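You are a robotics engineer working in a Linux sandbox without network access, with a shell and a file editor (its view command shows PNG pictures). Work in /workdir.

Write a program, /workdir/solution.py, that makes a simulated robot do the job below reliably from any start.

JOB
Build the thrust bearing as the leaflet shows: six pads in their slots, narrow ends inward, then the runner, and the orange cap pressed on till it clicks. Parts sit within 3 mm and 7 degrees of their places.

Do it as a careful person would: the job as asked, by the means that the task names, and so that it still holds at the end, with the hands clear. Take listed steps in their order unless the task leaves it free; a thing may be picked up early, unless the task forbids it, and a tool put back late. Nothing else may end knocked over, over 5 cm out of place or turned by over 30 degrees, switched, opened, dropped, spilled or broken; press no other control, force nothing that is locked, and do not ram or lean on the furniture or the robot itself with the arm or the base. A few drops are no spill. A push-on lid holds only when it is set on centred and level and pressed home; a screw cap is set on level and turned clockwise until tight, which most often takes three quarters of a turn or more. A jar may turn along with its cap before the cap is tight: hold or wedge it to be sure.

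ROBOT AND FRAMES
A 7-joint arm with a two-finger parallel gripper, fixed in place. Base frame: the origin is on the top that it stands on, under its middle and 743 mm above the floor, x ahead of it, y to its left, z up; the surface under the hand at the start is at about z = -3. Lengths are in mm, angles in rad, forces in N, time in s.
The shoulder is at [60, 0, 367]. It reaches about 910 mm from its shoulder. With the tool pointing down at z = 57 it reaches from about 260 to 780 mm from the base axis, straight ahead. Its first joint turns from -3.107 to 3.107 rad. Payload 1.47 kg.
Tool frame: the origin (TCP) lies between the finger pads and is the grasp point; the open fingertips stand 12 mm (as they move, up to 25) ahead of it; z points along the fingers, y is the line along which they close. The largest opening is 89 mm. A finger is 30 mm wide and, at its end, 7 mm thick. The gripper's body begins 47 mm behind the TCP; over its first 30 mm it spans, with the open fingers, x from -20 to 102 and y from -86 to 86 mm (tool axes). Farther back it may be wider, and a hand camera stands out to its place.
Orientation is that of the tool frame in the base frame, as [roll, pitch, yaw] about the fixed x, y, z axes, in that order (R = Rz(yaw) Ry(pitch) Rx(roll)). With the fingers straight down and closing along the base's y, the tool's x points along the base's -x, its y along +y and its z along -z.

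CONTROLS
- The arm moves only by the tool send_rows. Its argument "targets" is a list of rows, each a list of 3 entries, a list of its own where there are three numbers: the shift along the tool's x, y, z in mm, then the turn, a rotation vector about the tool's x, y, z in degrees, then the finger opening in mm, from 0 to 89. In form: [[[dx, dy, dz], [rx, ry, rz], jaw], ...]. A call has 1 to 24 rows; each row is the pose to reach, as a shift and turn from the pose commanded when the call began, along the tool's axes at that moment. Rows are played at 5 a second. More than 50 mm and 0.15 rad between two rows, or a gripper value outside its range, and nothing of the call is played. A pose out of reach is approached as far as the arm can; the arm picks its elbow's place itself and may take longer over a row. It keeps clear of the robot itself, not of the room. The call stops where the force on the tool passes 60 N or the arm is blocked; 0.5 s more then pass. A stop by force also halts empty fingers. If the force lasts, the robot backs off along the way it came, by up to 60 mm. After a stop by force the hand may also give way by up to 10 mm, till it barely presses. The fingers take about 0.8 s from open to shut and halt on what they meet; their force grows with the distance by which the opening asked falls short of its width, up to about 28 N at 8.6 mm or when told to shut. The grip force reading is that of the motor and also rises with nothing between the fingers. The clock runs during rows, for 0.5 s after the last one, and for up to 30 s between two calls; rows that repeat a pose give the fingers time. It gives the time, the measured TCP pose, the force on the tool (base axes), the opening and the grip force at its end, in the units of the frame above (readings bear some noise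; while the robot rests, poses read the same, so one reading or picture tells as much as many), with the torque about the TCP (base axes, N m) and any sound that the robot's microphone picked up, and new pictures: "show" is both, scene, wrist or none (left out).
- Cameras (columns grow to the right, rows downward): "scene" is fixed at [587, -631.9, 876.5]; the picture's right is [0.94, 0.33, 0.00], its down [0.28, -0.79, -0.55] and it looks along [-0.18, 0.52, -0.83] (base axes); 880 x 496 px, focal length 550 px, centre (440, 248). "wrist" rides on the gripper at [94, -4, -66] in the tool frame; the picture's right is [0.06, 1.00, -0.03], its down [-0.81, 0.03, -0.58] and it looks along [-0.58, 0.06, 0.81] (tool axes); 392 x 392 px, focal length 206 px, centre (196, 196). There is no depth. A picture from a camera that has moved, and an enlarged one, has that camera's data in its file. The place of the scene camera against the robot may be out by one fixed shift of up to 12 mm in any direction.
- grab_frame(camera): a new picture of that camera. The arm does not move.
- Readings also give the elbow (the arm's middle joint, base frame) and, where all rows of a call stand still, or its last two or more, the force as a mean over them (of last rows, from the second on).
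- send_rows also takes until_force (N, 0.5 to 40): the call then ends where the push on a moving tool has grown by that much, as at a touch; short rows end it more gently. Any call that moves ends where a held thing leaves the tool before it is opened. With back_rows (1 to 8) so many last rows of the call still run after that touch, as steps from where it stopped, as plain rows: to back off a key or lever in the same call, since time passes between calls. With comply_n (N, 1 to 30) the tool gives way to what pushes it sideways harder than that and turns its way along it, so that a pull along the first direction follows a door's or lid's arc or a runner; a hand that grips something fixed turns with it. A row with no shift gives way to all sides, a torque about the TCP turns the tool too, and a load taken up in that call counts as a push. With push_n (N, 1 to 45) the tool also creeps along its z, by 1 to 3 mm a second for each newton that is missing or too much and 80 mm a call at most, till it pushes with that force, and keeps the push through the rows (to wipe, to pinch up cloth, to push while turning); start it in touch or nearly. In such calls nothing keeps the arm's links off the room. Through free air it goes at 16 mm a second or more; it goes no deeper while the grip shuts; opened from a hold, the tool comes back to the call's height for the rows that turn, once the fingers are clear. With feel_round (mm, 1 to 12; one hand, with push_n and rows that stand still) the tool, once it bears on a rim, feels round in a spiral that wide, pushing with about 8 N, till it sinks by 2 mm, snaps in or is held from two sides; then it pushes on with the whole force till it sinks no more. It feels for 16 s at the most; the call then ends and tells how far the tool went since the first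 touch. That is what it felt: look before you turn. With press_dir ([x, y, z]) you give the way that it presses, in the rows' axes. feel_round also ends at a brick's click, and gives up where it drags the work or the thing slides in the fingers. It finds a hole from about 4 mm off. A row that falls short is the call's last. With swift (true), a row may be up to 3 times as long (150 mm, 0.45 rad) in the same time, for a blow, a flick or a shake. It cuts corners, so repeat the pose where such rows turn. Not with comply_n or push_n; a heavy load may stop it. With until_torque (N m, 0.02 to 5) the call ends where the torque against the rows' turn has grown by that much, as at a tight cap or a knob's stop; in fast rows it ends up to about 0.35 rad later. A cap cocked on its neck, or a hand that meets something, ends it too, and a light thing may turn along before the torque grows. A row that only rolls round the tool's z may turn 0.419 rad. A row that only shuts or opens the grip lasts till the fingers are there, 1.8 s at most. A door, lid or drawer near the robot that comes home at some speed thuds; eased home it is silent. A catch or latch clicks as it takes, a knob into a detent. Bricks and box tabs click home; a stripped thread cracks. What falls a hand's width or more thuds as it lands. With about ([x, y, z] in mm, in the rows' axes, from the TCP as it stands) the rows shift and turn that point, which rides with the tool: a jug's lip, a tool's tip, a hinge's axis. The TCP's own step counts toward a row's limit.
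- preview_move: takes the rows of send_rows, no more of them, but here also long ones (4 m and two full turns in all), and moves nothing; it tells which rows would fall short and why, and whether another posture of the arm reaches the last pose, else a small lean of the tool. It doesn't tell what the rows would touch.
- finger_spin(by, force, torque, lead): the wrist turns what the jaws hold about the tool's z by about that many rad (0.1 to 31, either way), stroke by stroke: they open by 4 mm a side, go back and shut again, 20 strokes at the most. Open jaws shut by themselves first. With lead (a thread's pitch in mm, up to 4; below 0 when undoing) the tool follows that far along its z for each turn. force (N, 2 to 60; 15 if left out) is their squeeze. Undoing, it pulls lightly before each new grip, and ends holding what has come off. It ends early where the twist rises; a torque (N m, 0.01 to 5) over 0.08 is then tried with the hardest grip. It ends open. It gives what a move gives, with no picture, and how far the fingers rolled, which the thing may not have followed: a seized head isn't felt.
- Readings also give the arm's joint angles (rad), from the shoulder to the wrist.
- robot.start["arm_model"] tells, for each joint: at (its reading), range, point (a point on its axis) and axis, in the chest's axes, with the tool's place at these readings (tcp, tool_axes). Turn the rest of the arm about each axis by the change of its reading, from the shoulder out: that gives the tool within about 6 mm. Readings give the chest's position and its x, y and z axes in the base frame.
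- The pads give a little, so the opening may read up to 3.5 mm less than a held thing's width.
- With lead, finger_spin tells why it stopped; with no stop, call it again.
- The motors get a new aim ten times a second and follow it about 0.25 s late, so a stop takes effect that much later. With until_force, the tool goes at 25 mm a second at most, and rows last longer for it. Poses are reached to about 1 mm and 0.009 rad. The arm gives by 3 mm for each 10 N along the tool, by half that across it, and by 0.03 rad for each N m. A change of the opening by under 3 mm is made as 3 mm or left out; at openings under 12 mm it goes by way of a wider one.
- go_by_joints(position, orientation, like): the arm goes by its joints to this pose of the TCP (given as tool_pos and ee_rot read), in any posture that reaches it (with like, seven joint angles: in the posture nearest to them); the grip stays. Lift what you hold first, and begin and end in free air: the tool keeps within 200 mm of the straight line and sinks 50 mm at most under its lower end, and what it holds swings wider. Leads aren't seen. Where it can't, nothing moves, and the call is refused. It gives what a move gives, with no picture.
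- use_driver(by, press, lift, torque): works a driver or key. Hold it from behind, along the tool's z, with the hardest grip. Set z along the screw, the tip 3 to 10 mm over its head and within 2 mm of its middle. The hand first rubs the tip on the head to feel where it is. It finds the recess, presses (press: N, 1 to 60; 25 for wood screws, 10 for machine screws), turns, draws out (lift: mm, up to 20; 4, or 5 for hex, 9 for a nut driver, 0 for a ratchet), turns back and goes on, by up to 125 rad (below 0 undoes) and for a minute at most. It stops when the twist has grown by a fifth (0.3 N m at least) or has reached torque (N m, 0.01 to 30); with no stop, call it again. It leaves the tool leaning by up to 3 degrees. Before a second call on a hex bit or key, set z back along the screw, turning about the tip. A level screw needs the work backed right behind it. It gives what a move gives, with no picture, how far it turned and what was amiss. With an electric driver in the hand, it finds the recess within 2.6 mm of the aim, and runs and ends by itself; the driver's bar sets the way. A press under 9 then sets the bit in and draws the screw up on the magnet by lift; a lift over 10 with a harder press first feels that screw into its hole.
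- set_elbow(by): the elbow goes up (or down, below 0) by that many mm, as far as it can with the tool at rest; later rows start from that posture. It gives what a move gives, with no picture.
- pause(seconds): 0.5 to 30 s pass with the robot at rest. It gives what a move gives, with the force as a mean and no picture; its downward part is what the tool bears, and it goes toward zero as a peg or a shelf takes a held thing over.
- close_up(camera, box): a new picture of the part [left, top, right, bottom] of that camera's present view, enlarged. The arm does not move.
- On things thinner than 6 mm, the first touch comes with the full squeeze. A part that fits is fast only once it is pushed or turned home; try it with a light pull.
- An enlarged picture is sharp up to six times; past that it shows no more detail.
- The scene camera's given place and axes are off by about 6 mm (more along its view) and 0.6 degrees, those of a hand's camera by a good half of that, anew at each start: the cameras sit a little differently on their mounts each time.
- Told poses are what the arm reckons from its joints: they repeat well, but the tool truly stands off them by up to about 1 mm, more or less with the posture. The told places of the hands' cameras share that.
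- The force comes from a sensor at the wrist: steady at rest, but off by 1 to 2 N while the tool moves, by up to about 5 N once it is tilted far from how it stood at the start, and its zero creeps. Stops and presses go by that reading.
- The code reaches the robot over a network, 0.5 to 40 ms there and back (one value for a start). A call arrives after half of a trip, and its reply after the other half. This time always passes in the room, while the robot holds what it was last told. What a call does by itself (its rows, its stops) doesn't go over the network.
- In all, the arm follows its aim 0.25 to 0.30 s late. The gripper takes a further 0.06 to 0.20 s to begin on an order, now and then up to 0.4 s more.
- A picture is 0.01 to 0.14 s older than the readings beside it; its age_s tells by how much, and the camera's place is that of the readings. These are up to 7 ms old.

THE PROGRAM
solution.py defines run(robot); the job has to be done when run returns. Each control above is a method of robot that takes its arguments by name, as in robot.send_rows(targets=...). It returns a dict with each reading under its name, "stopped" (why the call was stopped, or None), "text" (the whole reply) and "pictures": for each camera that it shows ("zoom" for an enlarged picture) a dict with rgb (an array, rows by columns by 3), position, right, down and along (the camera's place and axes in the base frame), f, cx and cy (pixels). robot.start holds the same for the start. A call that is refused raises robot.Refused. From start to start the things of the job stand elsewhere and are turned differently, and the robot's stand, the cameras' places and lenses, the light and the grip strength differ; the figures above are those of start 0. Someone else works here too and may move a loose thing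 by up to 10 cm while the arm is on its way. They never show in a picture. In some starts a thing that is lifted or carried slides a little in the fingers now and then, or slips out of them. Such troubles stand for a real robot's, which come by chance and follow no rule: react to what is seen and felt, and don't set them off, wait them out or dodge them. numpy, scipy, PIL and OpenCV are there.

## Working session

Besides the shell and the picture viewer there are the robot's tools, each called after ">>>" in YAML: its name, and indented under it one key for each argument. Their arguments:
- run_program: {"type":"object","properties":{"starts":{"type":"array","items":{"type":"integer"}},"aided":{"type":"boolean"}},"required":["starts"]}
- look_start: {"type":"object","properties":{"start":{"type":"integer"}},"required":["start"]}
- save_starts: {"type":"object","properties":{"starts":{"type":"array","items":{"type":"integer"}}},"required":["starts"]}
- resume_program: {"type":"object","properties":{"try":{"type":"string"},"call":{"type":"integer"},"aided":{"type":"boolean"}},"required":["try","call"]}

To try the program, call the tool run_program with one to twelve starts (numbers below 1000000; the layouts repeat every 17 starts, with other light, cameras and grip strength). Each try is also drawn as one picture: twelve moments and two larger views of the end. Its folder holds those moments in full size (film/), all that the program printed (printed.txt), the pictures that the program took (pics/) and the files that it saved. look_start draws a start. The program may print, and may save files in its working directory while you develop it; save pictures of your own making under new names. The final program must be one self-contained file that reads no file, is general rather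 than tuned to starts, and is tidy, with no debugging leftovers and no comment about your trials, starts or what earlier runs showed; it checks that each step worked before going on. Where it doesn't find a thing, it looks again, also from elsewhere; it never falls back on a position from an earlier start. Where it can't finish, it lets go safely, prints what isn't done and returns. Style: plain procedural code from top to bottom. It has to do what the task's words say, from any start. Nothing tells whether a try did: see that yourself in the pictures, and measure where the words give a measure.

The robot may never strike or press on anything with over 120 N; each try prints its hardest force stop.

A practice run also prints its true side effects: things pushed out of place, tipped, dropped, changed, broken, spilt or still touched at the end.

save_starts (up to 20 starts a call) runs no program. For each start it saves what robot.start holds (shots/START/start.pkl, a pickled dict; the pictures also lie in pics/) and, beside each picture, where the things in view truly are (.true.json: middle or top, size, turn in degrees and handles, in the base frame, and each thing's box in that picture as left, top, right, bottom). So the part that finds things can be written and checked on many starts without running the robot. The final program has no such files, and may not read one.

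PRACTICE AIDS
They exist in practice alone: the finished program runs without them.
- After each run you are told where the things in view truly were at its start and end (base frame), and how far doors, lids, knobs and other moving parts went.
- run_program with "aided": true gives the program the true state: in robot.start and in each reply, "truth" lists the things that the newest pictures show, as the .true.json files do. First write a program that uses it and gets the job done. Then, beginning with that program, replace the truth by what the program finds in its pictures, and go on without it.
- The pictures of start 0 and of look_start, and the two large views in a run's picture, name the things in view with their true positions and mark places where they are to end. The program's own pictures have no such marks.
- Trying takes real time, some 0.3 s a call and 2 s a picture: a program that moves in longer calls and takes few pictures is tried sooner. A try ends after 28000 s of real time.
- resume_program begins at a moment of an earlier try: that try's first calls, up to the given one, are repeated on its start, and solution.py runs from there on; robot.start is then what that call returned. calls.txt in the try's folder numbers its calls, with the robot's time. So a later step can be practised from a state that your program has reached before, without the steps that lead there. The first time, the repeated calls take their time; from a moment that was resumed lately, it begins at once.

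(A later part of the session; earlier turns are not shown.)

>>> run_program:
  starts: [0,3,10,14,15,16,54,25]
  aided: true

```text
start 0: the program ran to its end; ended at 1347 s after 918 calls; force stops 0; side effects: none; picture: runs/021_start0/film.png
truly, at the start (base frame, mm): pad carrier middle [438.0, -165.0, 43.0], turned -48.0 degrees; thrust pad middle [230.0, -21.0, 20.0], turned 58.0 degrees; thrust pad middle [282.0, 83.0, 20.0], turned -27.0 degrees; thrust pad middle [368.0, 120.0, 20.0], turned 53.0 degrees; thrust pad middle [335.0, -25.0, 20.0], turned -95.0 degrees; thrust pad middle [435.0, 17.0, 19.0], turned -142.0 degrees; thrust pad middle [371.0, 19.0, 22.0], turned -88.0 degrees; carbon runner middle [666.0, -237.0, 24.0], turned -110.0 degrees; orange keeper cap middle [569.0, -412.0, 5.0], turned 135.0 degrees
truly, at the end (base frame, mm): pad carrier middle [438.0, -165.0, 43.0], turned -48.0 degrees; thrust pad middle [425.0, -207.0, 29.0], turned -108.0 degrees; thrust pad middle [396.0, -174.0, 29.0], turned -169.0 degrees; thrust pad middle [467.0, -198.0, 29.0], turned -48.0 degrees; carbon runner middle [438.0, -165.0, 59.0], turned -95.0 degrees; orange keeper cap middle [438.0, -165.0, 86.0], turned 127.0 degrees; runner board middle [602.0, -271.0, 2.0], turned -38.0 degrees
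The bearing is built.
done 8 surveyx5 DROPx3 layx7 refitx1 pickx1

start 3: the program ran to its end; ended at 2419 s after 1454 calls; force stops 0; side effects: none; picture: runs/021_start3/film.png
truly, at the start (base frame, mm): pad carrier middle [518.0, -59.0, 43.0], turned -37.0 degrees; thrust pad middle [356.0, 63.0, 18.0], turned -166.0 degrees; thrust pad middle [408.0, -22.0, 19.0], turned 136.0 degrees; thrust pad middle [449.0, 198.0, 11.0], turned 22.0 degrees; thrust pad middle [249.0, 36.0, 19.0], turned -55.0 degrees; thrust pad middle [446.0, 172.0, 11.0], turned 72.0 degrees; thrust pad middle [417.0, 74.0, 19.0], turned -120.0 degrees; carbon runner middle [740.0, -129.0, 24.0], turned -59.0 degrees; orange keeper cap middle [661.0, -56.0, 15.0], turned -124.0 degrees; pad board middle [378.0, 70.0, 7.0], turned -35.0 degrees; valve strainer middle [431.0, 442.0, 34.0], turned -78.0 degrees
truly, at the end (base frame, mm): pad carrier middle [518.0, -59.0, 43.0], turned -37.0 degrees; thrust pad middle [484.0, -33.0, 29.0], turned 142.0 degrees; thrust pad middle [553.0, -86.0, 29.0], turned -34.0 degrees; thrust pad middle [512.0, -103.0, 29.0], turned -97.0 degrees; thrust pad middle [524.0, -16.0, 29.0], turned 83.0 degrees; thrust pad middle [478.0, -76.0, 29.0], turned -157.0 degrees; carbon runner middle [546.0, -68.0, 85.0], turned -50.0 degrees; orange keeper cap middle [661.0, -56.0, 15.0], turned -124.0 degrees; runner board middle [677.0, -135.0, 1.0], turned -29.0 degrees; pad board middle [378.0, 70.0, 7.0], turned -35.0 degrees
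Not in place: pad, runner, cap.
done 5 surveyx7 DROPx2 layx5 travelx4 lowerx2 seatx4 noplanx10 findcarx1

start 10: the program ran to its end; ended at 1256 s after 838 calls; force stops 0; side effects: none; picture: runs/021_start10/film.png
truly, at the start (base frame, mm): pad carrier middle [500.0, 140.0, 40.0], turned -10.0 degrees; thrust pad middle [252.0, 97.0, 18.0], turned -12.0 degrees; thrust pad middle [295.0, 188.0, 19.0], turned -12.0 degrees; thrust pad middle [301.0, 287.0, 18.0], turned -97.0 degrees; thrust pad middle [236.0, 231.0, 7.0], turned 7.0 degrees; thrust pad middle [378.0, 171.0, 19.0], turned -12.0 degrees; thrust pad middle [355.0, 225.0, 18.0], turned -8.0 degrees; carbon runner middle [744.0, 158.0, 23.0], turned 51.0 degrees; orange keeper cap middle [625.0, 81.0, 14.0], turned -104.0 degrees; thrust bearing leaflet middle [480.0, 428.0, 128.0], turned -13.0 degrees; pad board middle [337.0, 180.0, 6.0], turned -12.0 degrees; runner board middle [697.0, 125.0, 1.0], turned -9.0 degrees
truly, at the end (base frame, mm): pad carrier middle [503.0, 142.0, 40.0], turned -10.0 degrees; thrust pad middle [544.0, 134.0, 27.0], turned -10.0 degrees; thrust pad middle [477.0, 110.0, 27.0], turned -130.0 degrees; thrust pad middle [462.0, 149.0, 27.0], turned 169.0 degrees; thrust pad middle [489.0, 181.0, 27.0], turned 109.0 degrees; thrust pad middle [517.0, 102.0, 27.0], turned -71.0 degrees; carbon runner middle [503.0, 141.0, 55.0], turned 41.0 degrees; orange keeper cap middle [503.0, 142.0, 81.0], turned -98.0 degrees; pad board middle [337.0, 180.0, 6.0], turned -12.0 degrees; runner board middle [697.0, 125.0, 1.0], turned -9.0 degrees
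The bearing is built.
done 8 surveyx4 DROPx3 layx6

start 14: the program ran to its end; ended at 1193 s after 804 calls; force stops 0; side effects: none; picture: runs/021_start14/film.png
truly, at the start (base frame, mm): pad carrier middle [479.0, -199.0, 33.0], turned 172.0 degrees; thrust pad middle [781.0, -115.0, 4.0], turned -170.0 degrees; thrust pad middle [734.0, -210.0, 12.0], turned 14.0 degrees; thrust pad middle [784.0, -281.0, 11.0], turned -68.0 degrees; thrust pad middle [599.0, -154.0, 11.0], turned 20.0 degrees; thrust pad middle [656.0, -230.0, 12.0], turned -166.0 degrees; thrust pad middle [660.0, -108.0, 1.0], turned 158.0 degrees; carbon runner middle [287.0, -288.0, 16.0], turned -87.0 degrees; orange keeper cap middle [265.0, -127.0, 8.0], turned 116.0 degrees; runner board middle [274.0, -222.0, -5.0], turned -162.0 degrees; thrust bearing leaflet middle [427.0, -474.0, 123.0], turned -174.0 degrees; pad board middle [695.0, -220.0, 0.0], turned -166.0 degrees
truly, at the end (base frame, mm): pad carrier middle [484.0, -200.0, 33.0], turned 172.0 degrees; thrust pad middle [469.0, -164.0, 20.0], turned 112.0 degrees; thrust pad middle [445.0, -195.0, 20.0], turned 175.0 degrees; thrust pad middle [523.0, -206.0, 20.0], turned -8.0 degrees; thrust pad middle [508.0, -169.0, 20.0], turned 52.0 degrees; thrust pad middle [460.0, -231.0, 20.0], turned -129.0 degrees; carbon runner middle [484.0, -200.0, 47.0], turned -82.0 degrees; orange keeper cap middle [484.0, -200.0, 72.0], turned 112.0 degrees; pad board middle [695.0, -220.0, 0.0], turned -166.0 degrees
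The bearing is built.
done 8 surveyx4 layx4 DROPx3 refitx1 pickx1

start 15: the program ran to its end; ended at 1690 s after 1118 calls; force stops 0; side effects: none; picture: runs/021_start15/film.png
truly, at the start (base frame, mm): pad carrier middle [515.0, -202.0, 34.0], turned 178.0 degrees; thrust pad middle [652.0, -59.0, 1.0], turned -174.0 degrees; thrust pad middle [357.0, -117.0, 12.0], turned -17.0 degrees; thrust pad middle [771.0, -259.0, 13.0], turned -146.0 degrees; thrust pad middle [330.0, -167.0, 12.0], turned 4.0 degrees; thrust pad middle [382.0, -183.0, 13.0], turned -1.0 degrees; thrust pad middle [763.0, -41.0, 2.0], turned 74.0 degrees; carbon runner middle [727.0, -117.0, 18.0], turned -91.0 degrees; orange keeper cap middle [714.0, -267.0, 9.0], turned 131.0 degrees; pad board middle [341.0, -182.0, 0.0], turned -1.0 degrees; thrust bearing leaflet middle [512.0, -427.0, 123.0], turned 177.0 degrees; blue work shorts middle [100.0, -292.0, 25.0], its own corners (two of the hem, then the upper outer ends) [[108.0, -243.0, -8.0], [-10.0, -257.0, -8.0], [-15.0, -366.0, -5.0], [135.0, -382.0, -7.0]], the middle of its top edge [26.0, -318.0, -8.0], 18% lying open
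truly, at the end (base frame, mm): pad carrier middle [515.0, -202.0, 34.0], turned 178.0 degrees; thrust pad middle [494.0, -237.0, 21.0], turned -122.0 degrees; thrust pad middle [496.0, -166.0, 21.0], turned 118.0 degrees; thrust pad middle [474.0, -201.0, 21.0], turned 178.0 degrees; thrust pad middle [536.0, -167.0, 21.0], turned 58.0 degrees; carbon runner middle [515.0, -202.0, 49.0], turned -94.0 degrees; orange keeper cap middle [515.0, -202.0, 74.0], turned 173.0 degrees; pad board middle [341.0, -182.0, 0.0], turned -1.0 degrees; runner board middle [700.0, -177.0, -4.0], turned 0.0 degrees
The bearing is built.
done 8 surveyx7 DROPx4 slipx3 pickx2 layx7 refitx1 noplanx2 rescuex1 lowerx2 travelx1 heldx1

start 16: the program ran to its end; ended at 1637 s after 1081 calls; force stops 0; side effects: none; picture: runs/021_start16/film.png
truly, at the start (base frame, mm): pad carrier middle [503.0, 192.0, 38.0], turned -13.0 degrees; thrust pad middle [284.0, 100.0, 17.0], turned -6.0 degrees; thrust pad middle [329.0, 146.0, 16.0], turned -116.0 degrees; thrust pad middle [257.0, 194.0, 16.0], turned 114.0 degrees; thrust pad middle [366.0, 91.0, 17.0], turned 174.0 degrees; thrust pad middle [373.0, 154.0, 17.0], turned -6.0 degrees; thrust pad middle [340.0, 213.0, 16.0], turned 40.0 degrees; carbon runner middle [652.0, 66.0, 22.0], turned 172.0 degrees; orange keeper cap middle [770.0, 212.0, 14.0], turned -94.0 degrees; pad board middle [332.0, 158.0, 5.0], turned -6.0 degrees
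truly, at the end (base frame, mm): pad carrier middle [503.0, 192.0, 38.0], turned -13.0 degrees; thrust pad middle [543.0, 183.0, 25.0], turned -13.0 degrees; thrust pad middle [515.0, 154.0, 25.0], turned -73.0 degrees; thrust pad middle [476.0, 163.0, 25.0], turned -133.0 degrees; thrust pad middle [531.0, 222.0, 25.0], turned 47.0 degrees; carbon runner middle [504.0, 193.0, 53.0], turned 180.0 degrees; orange keeper cap middle [503.0, 192.0, 78.0], turned -91.0 degrees; pad board middle [332.0, 159.0, 5.0], turned -6.0 degrees; runner board middle [673.0, 157.0, 0.0], turned -13.0 degrees
The bearing is built.
done 8 surveyx7 slipx4 travelx10 heldx2 lowerx6 DROPx3 layx9 refitx2 pickx2

start 54: the program ran to its end; ended at 1240 s after 831 calls; force stops 0; side effects: none; picture: runs/021_start54/film.png
truly, at the start (base frame, mm): pad carrier middle [518.0, -60.0, 43.0], turned -37.0 degrees; thrust pad middle [357.0, 65.0, 18.0], turned -167.0 degrees; thrust pad middle [408.0, -22.0, 19.0], turned 137.0 degrees; thrust pad middle [455.0, 197.0, 11.0], turned -12.0 degrees; thrust pad middle [249.0, 36.0, 19.0], turned -55.0 degrees; thrust pad middle [482.0, 171.0, 8.0], turned -109.0 degrees; thrust pad middle [417.0, 74.0, 19.0], turned -120.0 degrees; carbon runner middle [740.0, -129.0, 24.0], turned -59.0 degrees; orange keeper cap middle [661.0, -56.0, 15.0], turned -124.0 degrees; pad board middle [378.0, 70.0, 7.0], turned -35.0 degrees; thrust bearing leaflet middle [752.0, 130.0, 129.0], turned -32.0 degrees; runner board middle [677.0, -134.0, 1.0], turned -29.0 degrees
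truly, at the end (base frame, mm): pad carrier middle [521.0, -59.0, 43.0], turned -37.0 degrees; thrust pad middle [556.0, -85.0, 29.0], turned -37.0 degrees; thrust pad middle [486.0, -33.0, 29.0], turned 143.0 degrees; thrust pad middle [481.0, -76.0, 29.0], turned -157.0 degrees; thrust pad middle [516.0, -102.0, 29.0], turned -97.0 degrees; carbon runner middle [521.0, -59.0, 59.0], turned -67.0 degrees; orange keeper cap middle [521.0, -59.0, 86.0], turned -126.0 degrees; runner board middle [677.0, -134.0, 1.0], turned -29.0 degrees; pad board middle [378.0, 70.0, 7.0], turned -35.0 degrees
The bearing is built.
done 8 surveyx4 DROPx3 layx5

start 25: the program ran to its end; ended at 1425 s after 930 calls; force stops 0; side effects: none; picture: runs/021_start25/film.png
truly, at the start (base frame, mm): pad carrier middle [417.0, -188.0, 37.0], turned 125.0 degrees; thrust pad middle [614.0, -342.0, 4.0], turned -14.0 degrees; thrust pad middle [520.0, -430.0, 16.0], turned -51.0 degrees; thrust pad middle [340.0, 85.0, 5.0], turned 151.0 degrees; thrust pad middle [516.0, -322.0, 16.0], turned 129.0 degrees; thrust pad middle [466.0, -364.0, 16.0], turned 129.0 degrees; thrust pad middle [416.0, -328.0, 8.0], turned 49.0 degrees; carbon runner middle [268.0, -91.0, 21.0], turned 33.0 degrees; orange keeper cap middle [325.0, -8.0, 12.0], turned 77.0 degrees; runner board middle [277.0, -70.0, -1.0], turned 132.0 degrees; thrust bearing leaflet middle [636.0, -94.0, 126.0], turned -51.0 degrees; pad board middle [493.0, -397.0, 3.0], turned 129.0 degrees
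truly, at the end (base frame, mm): pad carrier middle [417.0, -188.0, 37.0], turned 125.0 degrees; thrust pad middle [399.0, -225.0, 24.0], turned -115.0 degrees; thrust pad middle [458.0, -184.0, 24.0], turned 4.0 degrees; thrust pad middle [441.0, -222.0, 24.0], turned -55.0 degrees; thrust pad middle [435.0, -150.0, 24.0], turned 65.0 degrees; carbon runner middle [417.0, -188.0, 53.0], turned 39.0 degrees; orange keeper cap middle [417.0, -188.0, 79.0], turned 86.0 degrees; pad board middle [493.0, -397.0, 3.0], turned 129.0 degrees; runner board middle [277.0, -70.0, -1.0], turned 132.0 degrees
The bearing is built.
done 8 surveyx5 DROPx3 layx7 refitx1 pickx1 noplanx2 rescuex1 slipx1
```

```bash
cd /workdir && ls && ls runs 2>/dev/null | tail -20; cat dev/lg.sh; wc -l dev/src/*.py
```

```text
dev
pics
runs
shots
solution.py
start0
019_start6
019_start7
019_start8
019_start9
020_start0
020_start1
020_start10
020_start11
020_start23
020_start3
020_start4
020_start47
021_start0
021_start10
021_start14
021_start15
021_start16
021_start25
021_start3
021_start54
#!/bin/bash
# condensed log between two call numbers: drops the routine lines
awk -F'[][ ]' -v a=${2:-0} -v b=${3:-99999} '$2>=a && $2<=b' runs/$1/log.txt | grep -vE '\]  (refit True|held True 0\.[789]|carrier True 0\.[6789]|seat True pad|pick True)' | sed -E 's/ +/ /g; s/\[ /[/g; s/ [0-9]+s\]/]/' | cut -c1-${4:-150}
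  108 dev/src/10_head.py
  172 dev/src/20_shapes.py
  276 dev/src/30_vision.py
  219 dev/src/40_arm.py
  162 dev/src/50_start.py
  273 dev/src/60_survey.py
  225 dev/src/70_plan.py
  220 dev/src/80_handle.py
  103 dev/src/90_run.py
 1758 total
```

```bash
cd /workdir && cat dev/src/90_run.py dev/src/80_handle.py
```

```text
# ---------------------------------------------------------------- the job

def get_ready(w):
    pictures = w['robot'].start['pictures']
    for angle in (0, -60, -60, -60, 0):
        if first_look(w, pictures):
            break
        glide(w, w['tool'] @ frame(turn(UP * angle * DEG * np.sign(w['arm']['at'][6]))), show='both')
        pictures = w['reading']['pictures']
    else:
        return False
    w['room'] = room_balls(w)
    if not lower_elbow(w) or not any(calibrate(w) for _ in range(4)):
        return False
    scale = w['scale']
    for k in range(6):
        pose = frame(turn(UP * k * np.pi / 3)) @ frame(p=[SLOT_RADIUS * scale, 0, 0])
        w['seats'].append(dict(kind='pad', step=k % 2, pose=pose, done=False))
    w['seats'].append(dict(kind='runner', step=2, pose=frame(p=PAD_HEIGHT * scale * UP), done=False))
    w['seats'].append(dict(kind='cap', step=3, pose=frame(p=SHOULDER_HEIGHT * scale * UP), done=False))
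    for kind in ('pad', 'runner', 'cap', 'carrier', 'rails'):
        model(w, kind)
    w['grips'] = {kind: grips_of(kind, pinches_of(kind), scale) for kind in ('pad', 'runner', 'cap')}
    return True


def next_seats(w):
    """The open seats of the leaflet's first unfinished step."""
    todo = [seat for seat in w['seats'] if not seat['done']]
    return [seat for seat in todo if seat['step'] == min(other['step'] for other in todo)]


def inspect(w, kind):
    """Checks from several sides that the seated parts of a kind all still sit right."""
    views = find_carrier(w)
    for seat in w['seats']:
        if seat['kind'] == kind and views and not sits_well(w, seat, views):
            check_seat(w, seat)


def make_move(w, move):
    """Takes a part to its seat or, failing that, to the free mat."""
    seat = move['seat']
    if not pick(w, move):
        look_again(w, move['part'])
    elif seat and insert(w, move):
        for attempt in range(3 if seat['kind'] == 'cap' else 0):
            if attempt == 0 or (not w['clicked'] and find_carrier(w)):
                press_cap(w, seat)
        check_seat(w, seat)
        if seat['done']:
            w['setbacks'] = 0
    elif still_held(w):
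        lay_down(w, move)
    w['held'] = None


def build(w):
    """Moves one part after the other till all are seated or no way on is found."""
    lost = 0
    for _ in range(70):
        below = dict(runner='pad', cap='runner').get(next_seats(w)[0]['kind']) if next_seats(w) else 'cap'
        if below:
            inspect(w, below)
        if not next_seats(w) or w['setbacks'] > 4:
            return
        kind = next_seats(w)[0]['kind']
        if missing(w, kind) > lost:
            set_jaw(w, 89)
            survey(w, kind)
            lost = missing(w, kind)
        seats = next_seats(w)
        if not seats or seats[0]['kind'] != kind:
            continue
        move = plan(w, seats, GRIP_SPREAD) or plan(w, seats, TIGHT_SPREAD) or plan_rescue(w, kind)
        if move:
            w['clicked'] = False
            make_move(w, move)
        else:
            w['loose'], lost = [], 0
            w['setbacks'] += 1


def run(robot):
    w = new_world(robot)
    if not get_ready(w):
        print('Nothing is done: the carrier could not be found and measured.')
        return
    try:
        build(w)
    except robot.Refused as refusal:
        print(f'Stopped, as a move was refused: {refusal}')
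        if w['held']:
            lower_blindly(w)
            let_go(w, RELEASE_SPREAD)
    travel(w, w['rest'])
    todo = [seat['kind'] for seat in w['seats'] if not seat['done']]
    if todo:
        print('Not in place: ' + ', '.join(todo) + '.')
    elif not w['clicked']:
        print('All parts are in place, but the cap was not heard to click.')
    else:
        print('The bearing is built.')
# ---------------------------------------------------------------- handling

def rise(w, back=0):
    """Draws the hand back along the fingers, then lifts it to travelling height."""
    if back:
        glide(w, backed(w['tool'], back), 6)
    glide(w, raised(w, w['tool']), 12)


def still_held(w):
    return -4 < w['reading']['gripper_width'] - w['held']['width'] < 1.5


def refit(w, part):
    """Measures a part again from where the hand is. False if it is no longer there."""
    shape = w['shapes'][part['kind']]
    views = part['views'] + past_post(w, [close_view(w, middle_of(w, part), shape['radius'] + 8)])
    pose = fit(views, shape, part['pose'])
    share, length = support(views[-1:], shape, pose)
    if share > 0.45:
        part.update(pose=pose, views=views[-4:])
    return share > 0.45 or length < 60


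def reach_for(w, part, grip):
    """Brings the open fingers round a part, measuring it again on the way. True if they got there."""
    if not travel(w, raised(w, backed(part['pose'] @ grip))) or not refit(w, part):
        return False
    if not glide(w, backed(part['pose'] @ grip), 5, until_force=5) or not refit(w, part):
        return False
    return all(glide(w, backed(part['pose'] @ grip, back), 4, until_force=5) for back in (20, 0))


def pick(w, move):
    """Takes a part up. True if it came away in the fingers."""
    part, grip, width = move['part'], move['grip'], move['width']
    set_jaw(w, width + move['spread'])
    if reach_for(w, part, grip):
        if move['rough']:
            width = max(set_jaw(w, 0), 5)
        else:
            set_jaw(w, width - SQUEEZE)
        start = w['tool']
        w['held'] = dict(kind=part['kind'], grip=inv(start) @ part['pose'], width=width)
        if still_held(w) and glide(w, shifted(start, 14 * UP), 4, until_force=10):
            forget(w, part)
            rise(w, 0 if part['kind'] == 'runner' else 18)
            return True
        if still_held(w):
            glide(w, start, 4, until_force=15)
        w['held'] = None
        set_jaw(w, move['width'] + move['spread'])
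    w['failed'].append(part['pose'] @ grip)
    rise(w, 25)
    return False


def measure_held(w):
    """Finds how the part sits in the fingers, in case it slid. False if it is not seen there."""
    held = w['held']
    shape = w['shapes'][held['kind']]
    if not still_held(w):
        return False
    middle = apply(w['tool'] @ held['grip'], shape['middle'])
    views = past_post(w, [close_view(w, middle, shape['radius'] + 8)])
    corners = apply(held['grip'], shape['corners'])
    pinch = frame(p=corners[np.abs(np.abs(corners[:, 1]) - held['width'] / 2).argsort()[:8]].mean(0))
    slides = itertools.product((0, 4, -4), (0, 4, -4, 8), range(-60, 61, 10))
    best = (0, None)
    for aside, ahead, angle in sorted(slides, key=norm):
        slide = pinch @ frame(turn([0, angle * DEG, 0]), [aside, 0, ahead]) @ inv(pinch)
        pose = fit(views, shape, w['tool'] @ slide @ held['grip'], hold=np.eye(6) * 0.5)
        share = support(views, shape, pose)[0]
        if share > best[0] + 0.05:
            best = (share, pose)
        if best[0] > 0.8:
            break
    if best[0] > 0.52:
        held['grip'] = inv(w['tool']) @ right_way_up(views, shape, best[1])
    return best[0] > 0.52


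def refit_carrier(w, views):
    """Measures the carrier again from where the hand is. False if it is no longer there."""
    shape = w['shapes']['carrier']
    views.append(close_view(w, w['carrier'][:3, 3], 64 * w['scale']))
    pose = fit(views, shape, w['carrier'], hold=ON_BENCH)
    share, length = support(views[-1:], shape, pose)
    if share > 0.45 and length > 80:
        w['carrier'] = pose
    return share > 0.45 or length <= 80


def tool_for(w, move):
    """The tool pose that brings the held part to the move's goal."""
    goal = w['carrier'] @ move['goal'] if move['seat'] else move['goal']
    return goal @ inv(w['held']['grip'])


def lower(w, move, force):
    """Brings the held part over its goal and down till it bears. Gives the height left, or None.

    On the mat the part stays a trifle above its goal if the hand would touch first.
    """
    held, views = w['held'], []
    lead = LEADS[held['kind']] * w['scale'] + 5 if move['seat'] else 8
    boxes = hand_boxes(held['width'], held['width'] + 3)
    if not go_to_any(w, [raised(w, backed(tool_for(w, move), back)) for back in (0, 32)], 0):
        return None
    for stride in (5, 2):
        if not measure_held(w):
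            return None
        if move['seat'] and not refit_carrier(w, views):
            find_carrier(w)
            return None
        tool = tool_for(w, move)
        gap = hand_gap(w, boxes, tool, things_near(w, apply(tool, 20 * UP), None))
        if gap < (-0.5 if move['seat'] else -4) or apart(w['tool'], tool)[1] > 10 * DEG:
            return None
        if not glide(w, shifted(tool, lead * UP), stride, until_force=5):
            return None
    short = gap < 0 and not move['seat']
    glide(w, shifted(tool, (0.5 - gap if short else -3 - force) * UP), 2.5, until_force=force)
    return w['tool'][2, 3] - tool[2, 3] if (short or w['reading']['stopped']) and still_held(w) else None


def let_go(w, spread):
    """Opens by that much and leaves. Gives the part as it should now lie."""
    held, w['held'] = w['held'], None
    part = dict(kind=held['kind'], pose=w['tool'] @ held['grip'], views=[])
    set_jaw(w, held['width'] + spread)
    rise(w, 26)
    return part


def ways_down(w, move):
    """The planned way to set the held part on the free mat, then any others that the hand can go."""
    if not move['seat']:
        yield move
    for _, poses in layovers(w, dict(w['held'], pose=w['tool'] @ w['held']['grip'])):
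        things = things_near(w, poses[0][:3, 3], None)
        tools = [pose @ inv(w['held']['grip']) for pose in poses]
        costs = [tightness(w, tool, w['held']['width'], 2, things) + 0.1 * apart(w['tool'], tool)[1]
                 for tool in tools]
        fitting = [k for k in np.argsort(costs) if np.isfinite(costs[k]) and can_reach(w, tools[k])]
        yield from (dict(seat=None, goal=poses[k]) for k in fitting[:2])


def lower_blindly(w):
    """Takes the held part over the free mat just as it hangs, and down till it touches."""
    spot, own = free_spot(w, None), shifted(w['tool'], -(w['tool'] @ w['held']['grip'])[:3, 3])
    yaws = sorted(np.arange(-180, 180, 15) * DEG, key=abs)
    tools = [frame(turn(UP * yaw), spot + 10 * UP) @ own for yaw in yaws]
    go_to_any(w, (raised(w, tool) for tool in tools if can_reach(w, tool)), 0)
    corners = box_corners(hand_boxes(w['held']['width'], w['held']['width'] + RELEASE_SPREAD))
    height = apply(w['tool'], corners)[:, 2].min() - w['floor']
    glide(w, shifted(w['tool'], (0.5 - height) * UP), 5, until_force=4)


def lay_down(w, move):
    """Sets the held part on the free mat, lets go and looks how it lies."""
    for way in [] if move['rough'] else ways_down(w, move):
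        if not still_held(w) or lower(w, way, 4) is not None:
            break
        rise(w)
    else:
        lower_blindly(w)
    if still_held(w):
        width, things = w['held']['width'], things_near(w, apply(w['tool'], 20 * UP), None)
        roomy = hand_gap(w, hand_boxes(width + 6, width + 18), w['tool'], things) > 0
        w['failed'].append(w['tool'])
        look_again(w, let_go(w, 18 if roomy else RELEASE_SPREAD))


def insert(w, move):
    """Lowers the held part into its seat and lets go. True if it went in."""
    for _ in range(4):
        if not still_held(w):
            break
        left = lower(w, move, 8)
        if left is not None and -2.5 < left < (10.2 * w['scale'] if move['seat']['kind'] == 'cap' else 2):
            let_go(w, RELEASE_SPREAD)
            return True
        rise(w)
    return False


def press_cap(w, seat):
    """Presses on the cap's middle with shut fingers and listens for the click."""
    set_jaw(w, 0)
    height = seat['pose'][2, 3] + CAP_HEIGHT * w['scale'] + tip_reach(0)
    yaws = bearing(w['tool'][:3, 0]) + np.array([0, 45, -45, 90, -90, 135, -135, 180]) * DEG
    above = [frame(pointing_down(yaw), w['carrier'][:3, 3] + (height + 25) * UP) for yaw in yaws]
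    if not go_to_any(w, above) or not refit_carrier(w, []):
        return
    glide(w, frame(w['tool'][:3, :3], w['carrier'][:3, 3] + (height - 8) * UP), 3, until_force=6)
    if w['reading']['stopped'] and abs(w['tool'][2, 3] - w['carrier'][2, 3] - height - 4) < 8:
        note(w, w['robot'].send_rows(targets=[[[0, 0, 0], [0, 0, 0], 0]] * 15, push_n=45))
        if not w['clicked']:
            note(w, w['robot'].send_rows(targets=[[[0, 0, 2.5], [0, 0, 0], 0]] * 5))
    glide(w, shifted(w['tool'], 45 * UP), 5)


def sits_well(w, seat, views):
    shape, views = w['shapes'][seat['kind']], past_post(w, views)
    pose = right_way_up(views, shape, fit(views, shape, w['carrier'] @ seat['pose'], hold=np.eye(6) * 0.5))
    return support(views, shape, pose)[0] > 0.45 and in_seat(w, seat, pose)


def check_seat(w, seat):
    """Looks whether the seat's part sits right; if that is in doubt, finds out how it lies."""
    mark(w, seat, True)
    views = []
    if not (refit_carrier(w, views) and sits_well(w, seat, views)):
        views = find_carrier(w)
        if not (views and sits_well(w, seat, views)):
            mark(w, seat, False)
            search_round(w, seat['kind'], w['carrier'][:3, 3])
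```

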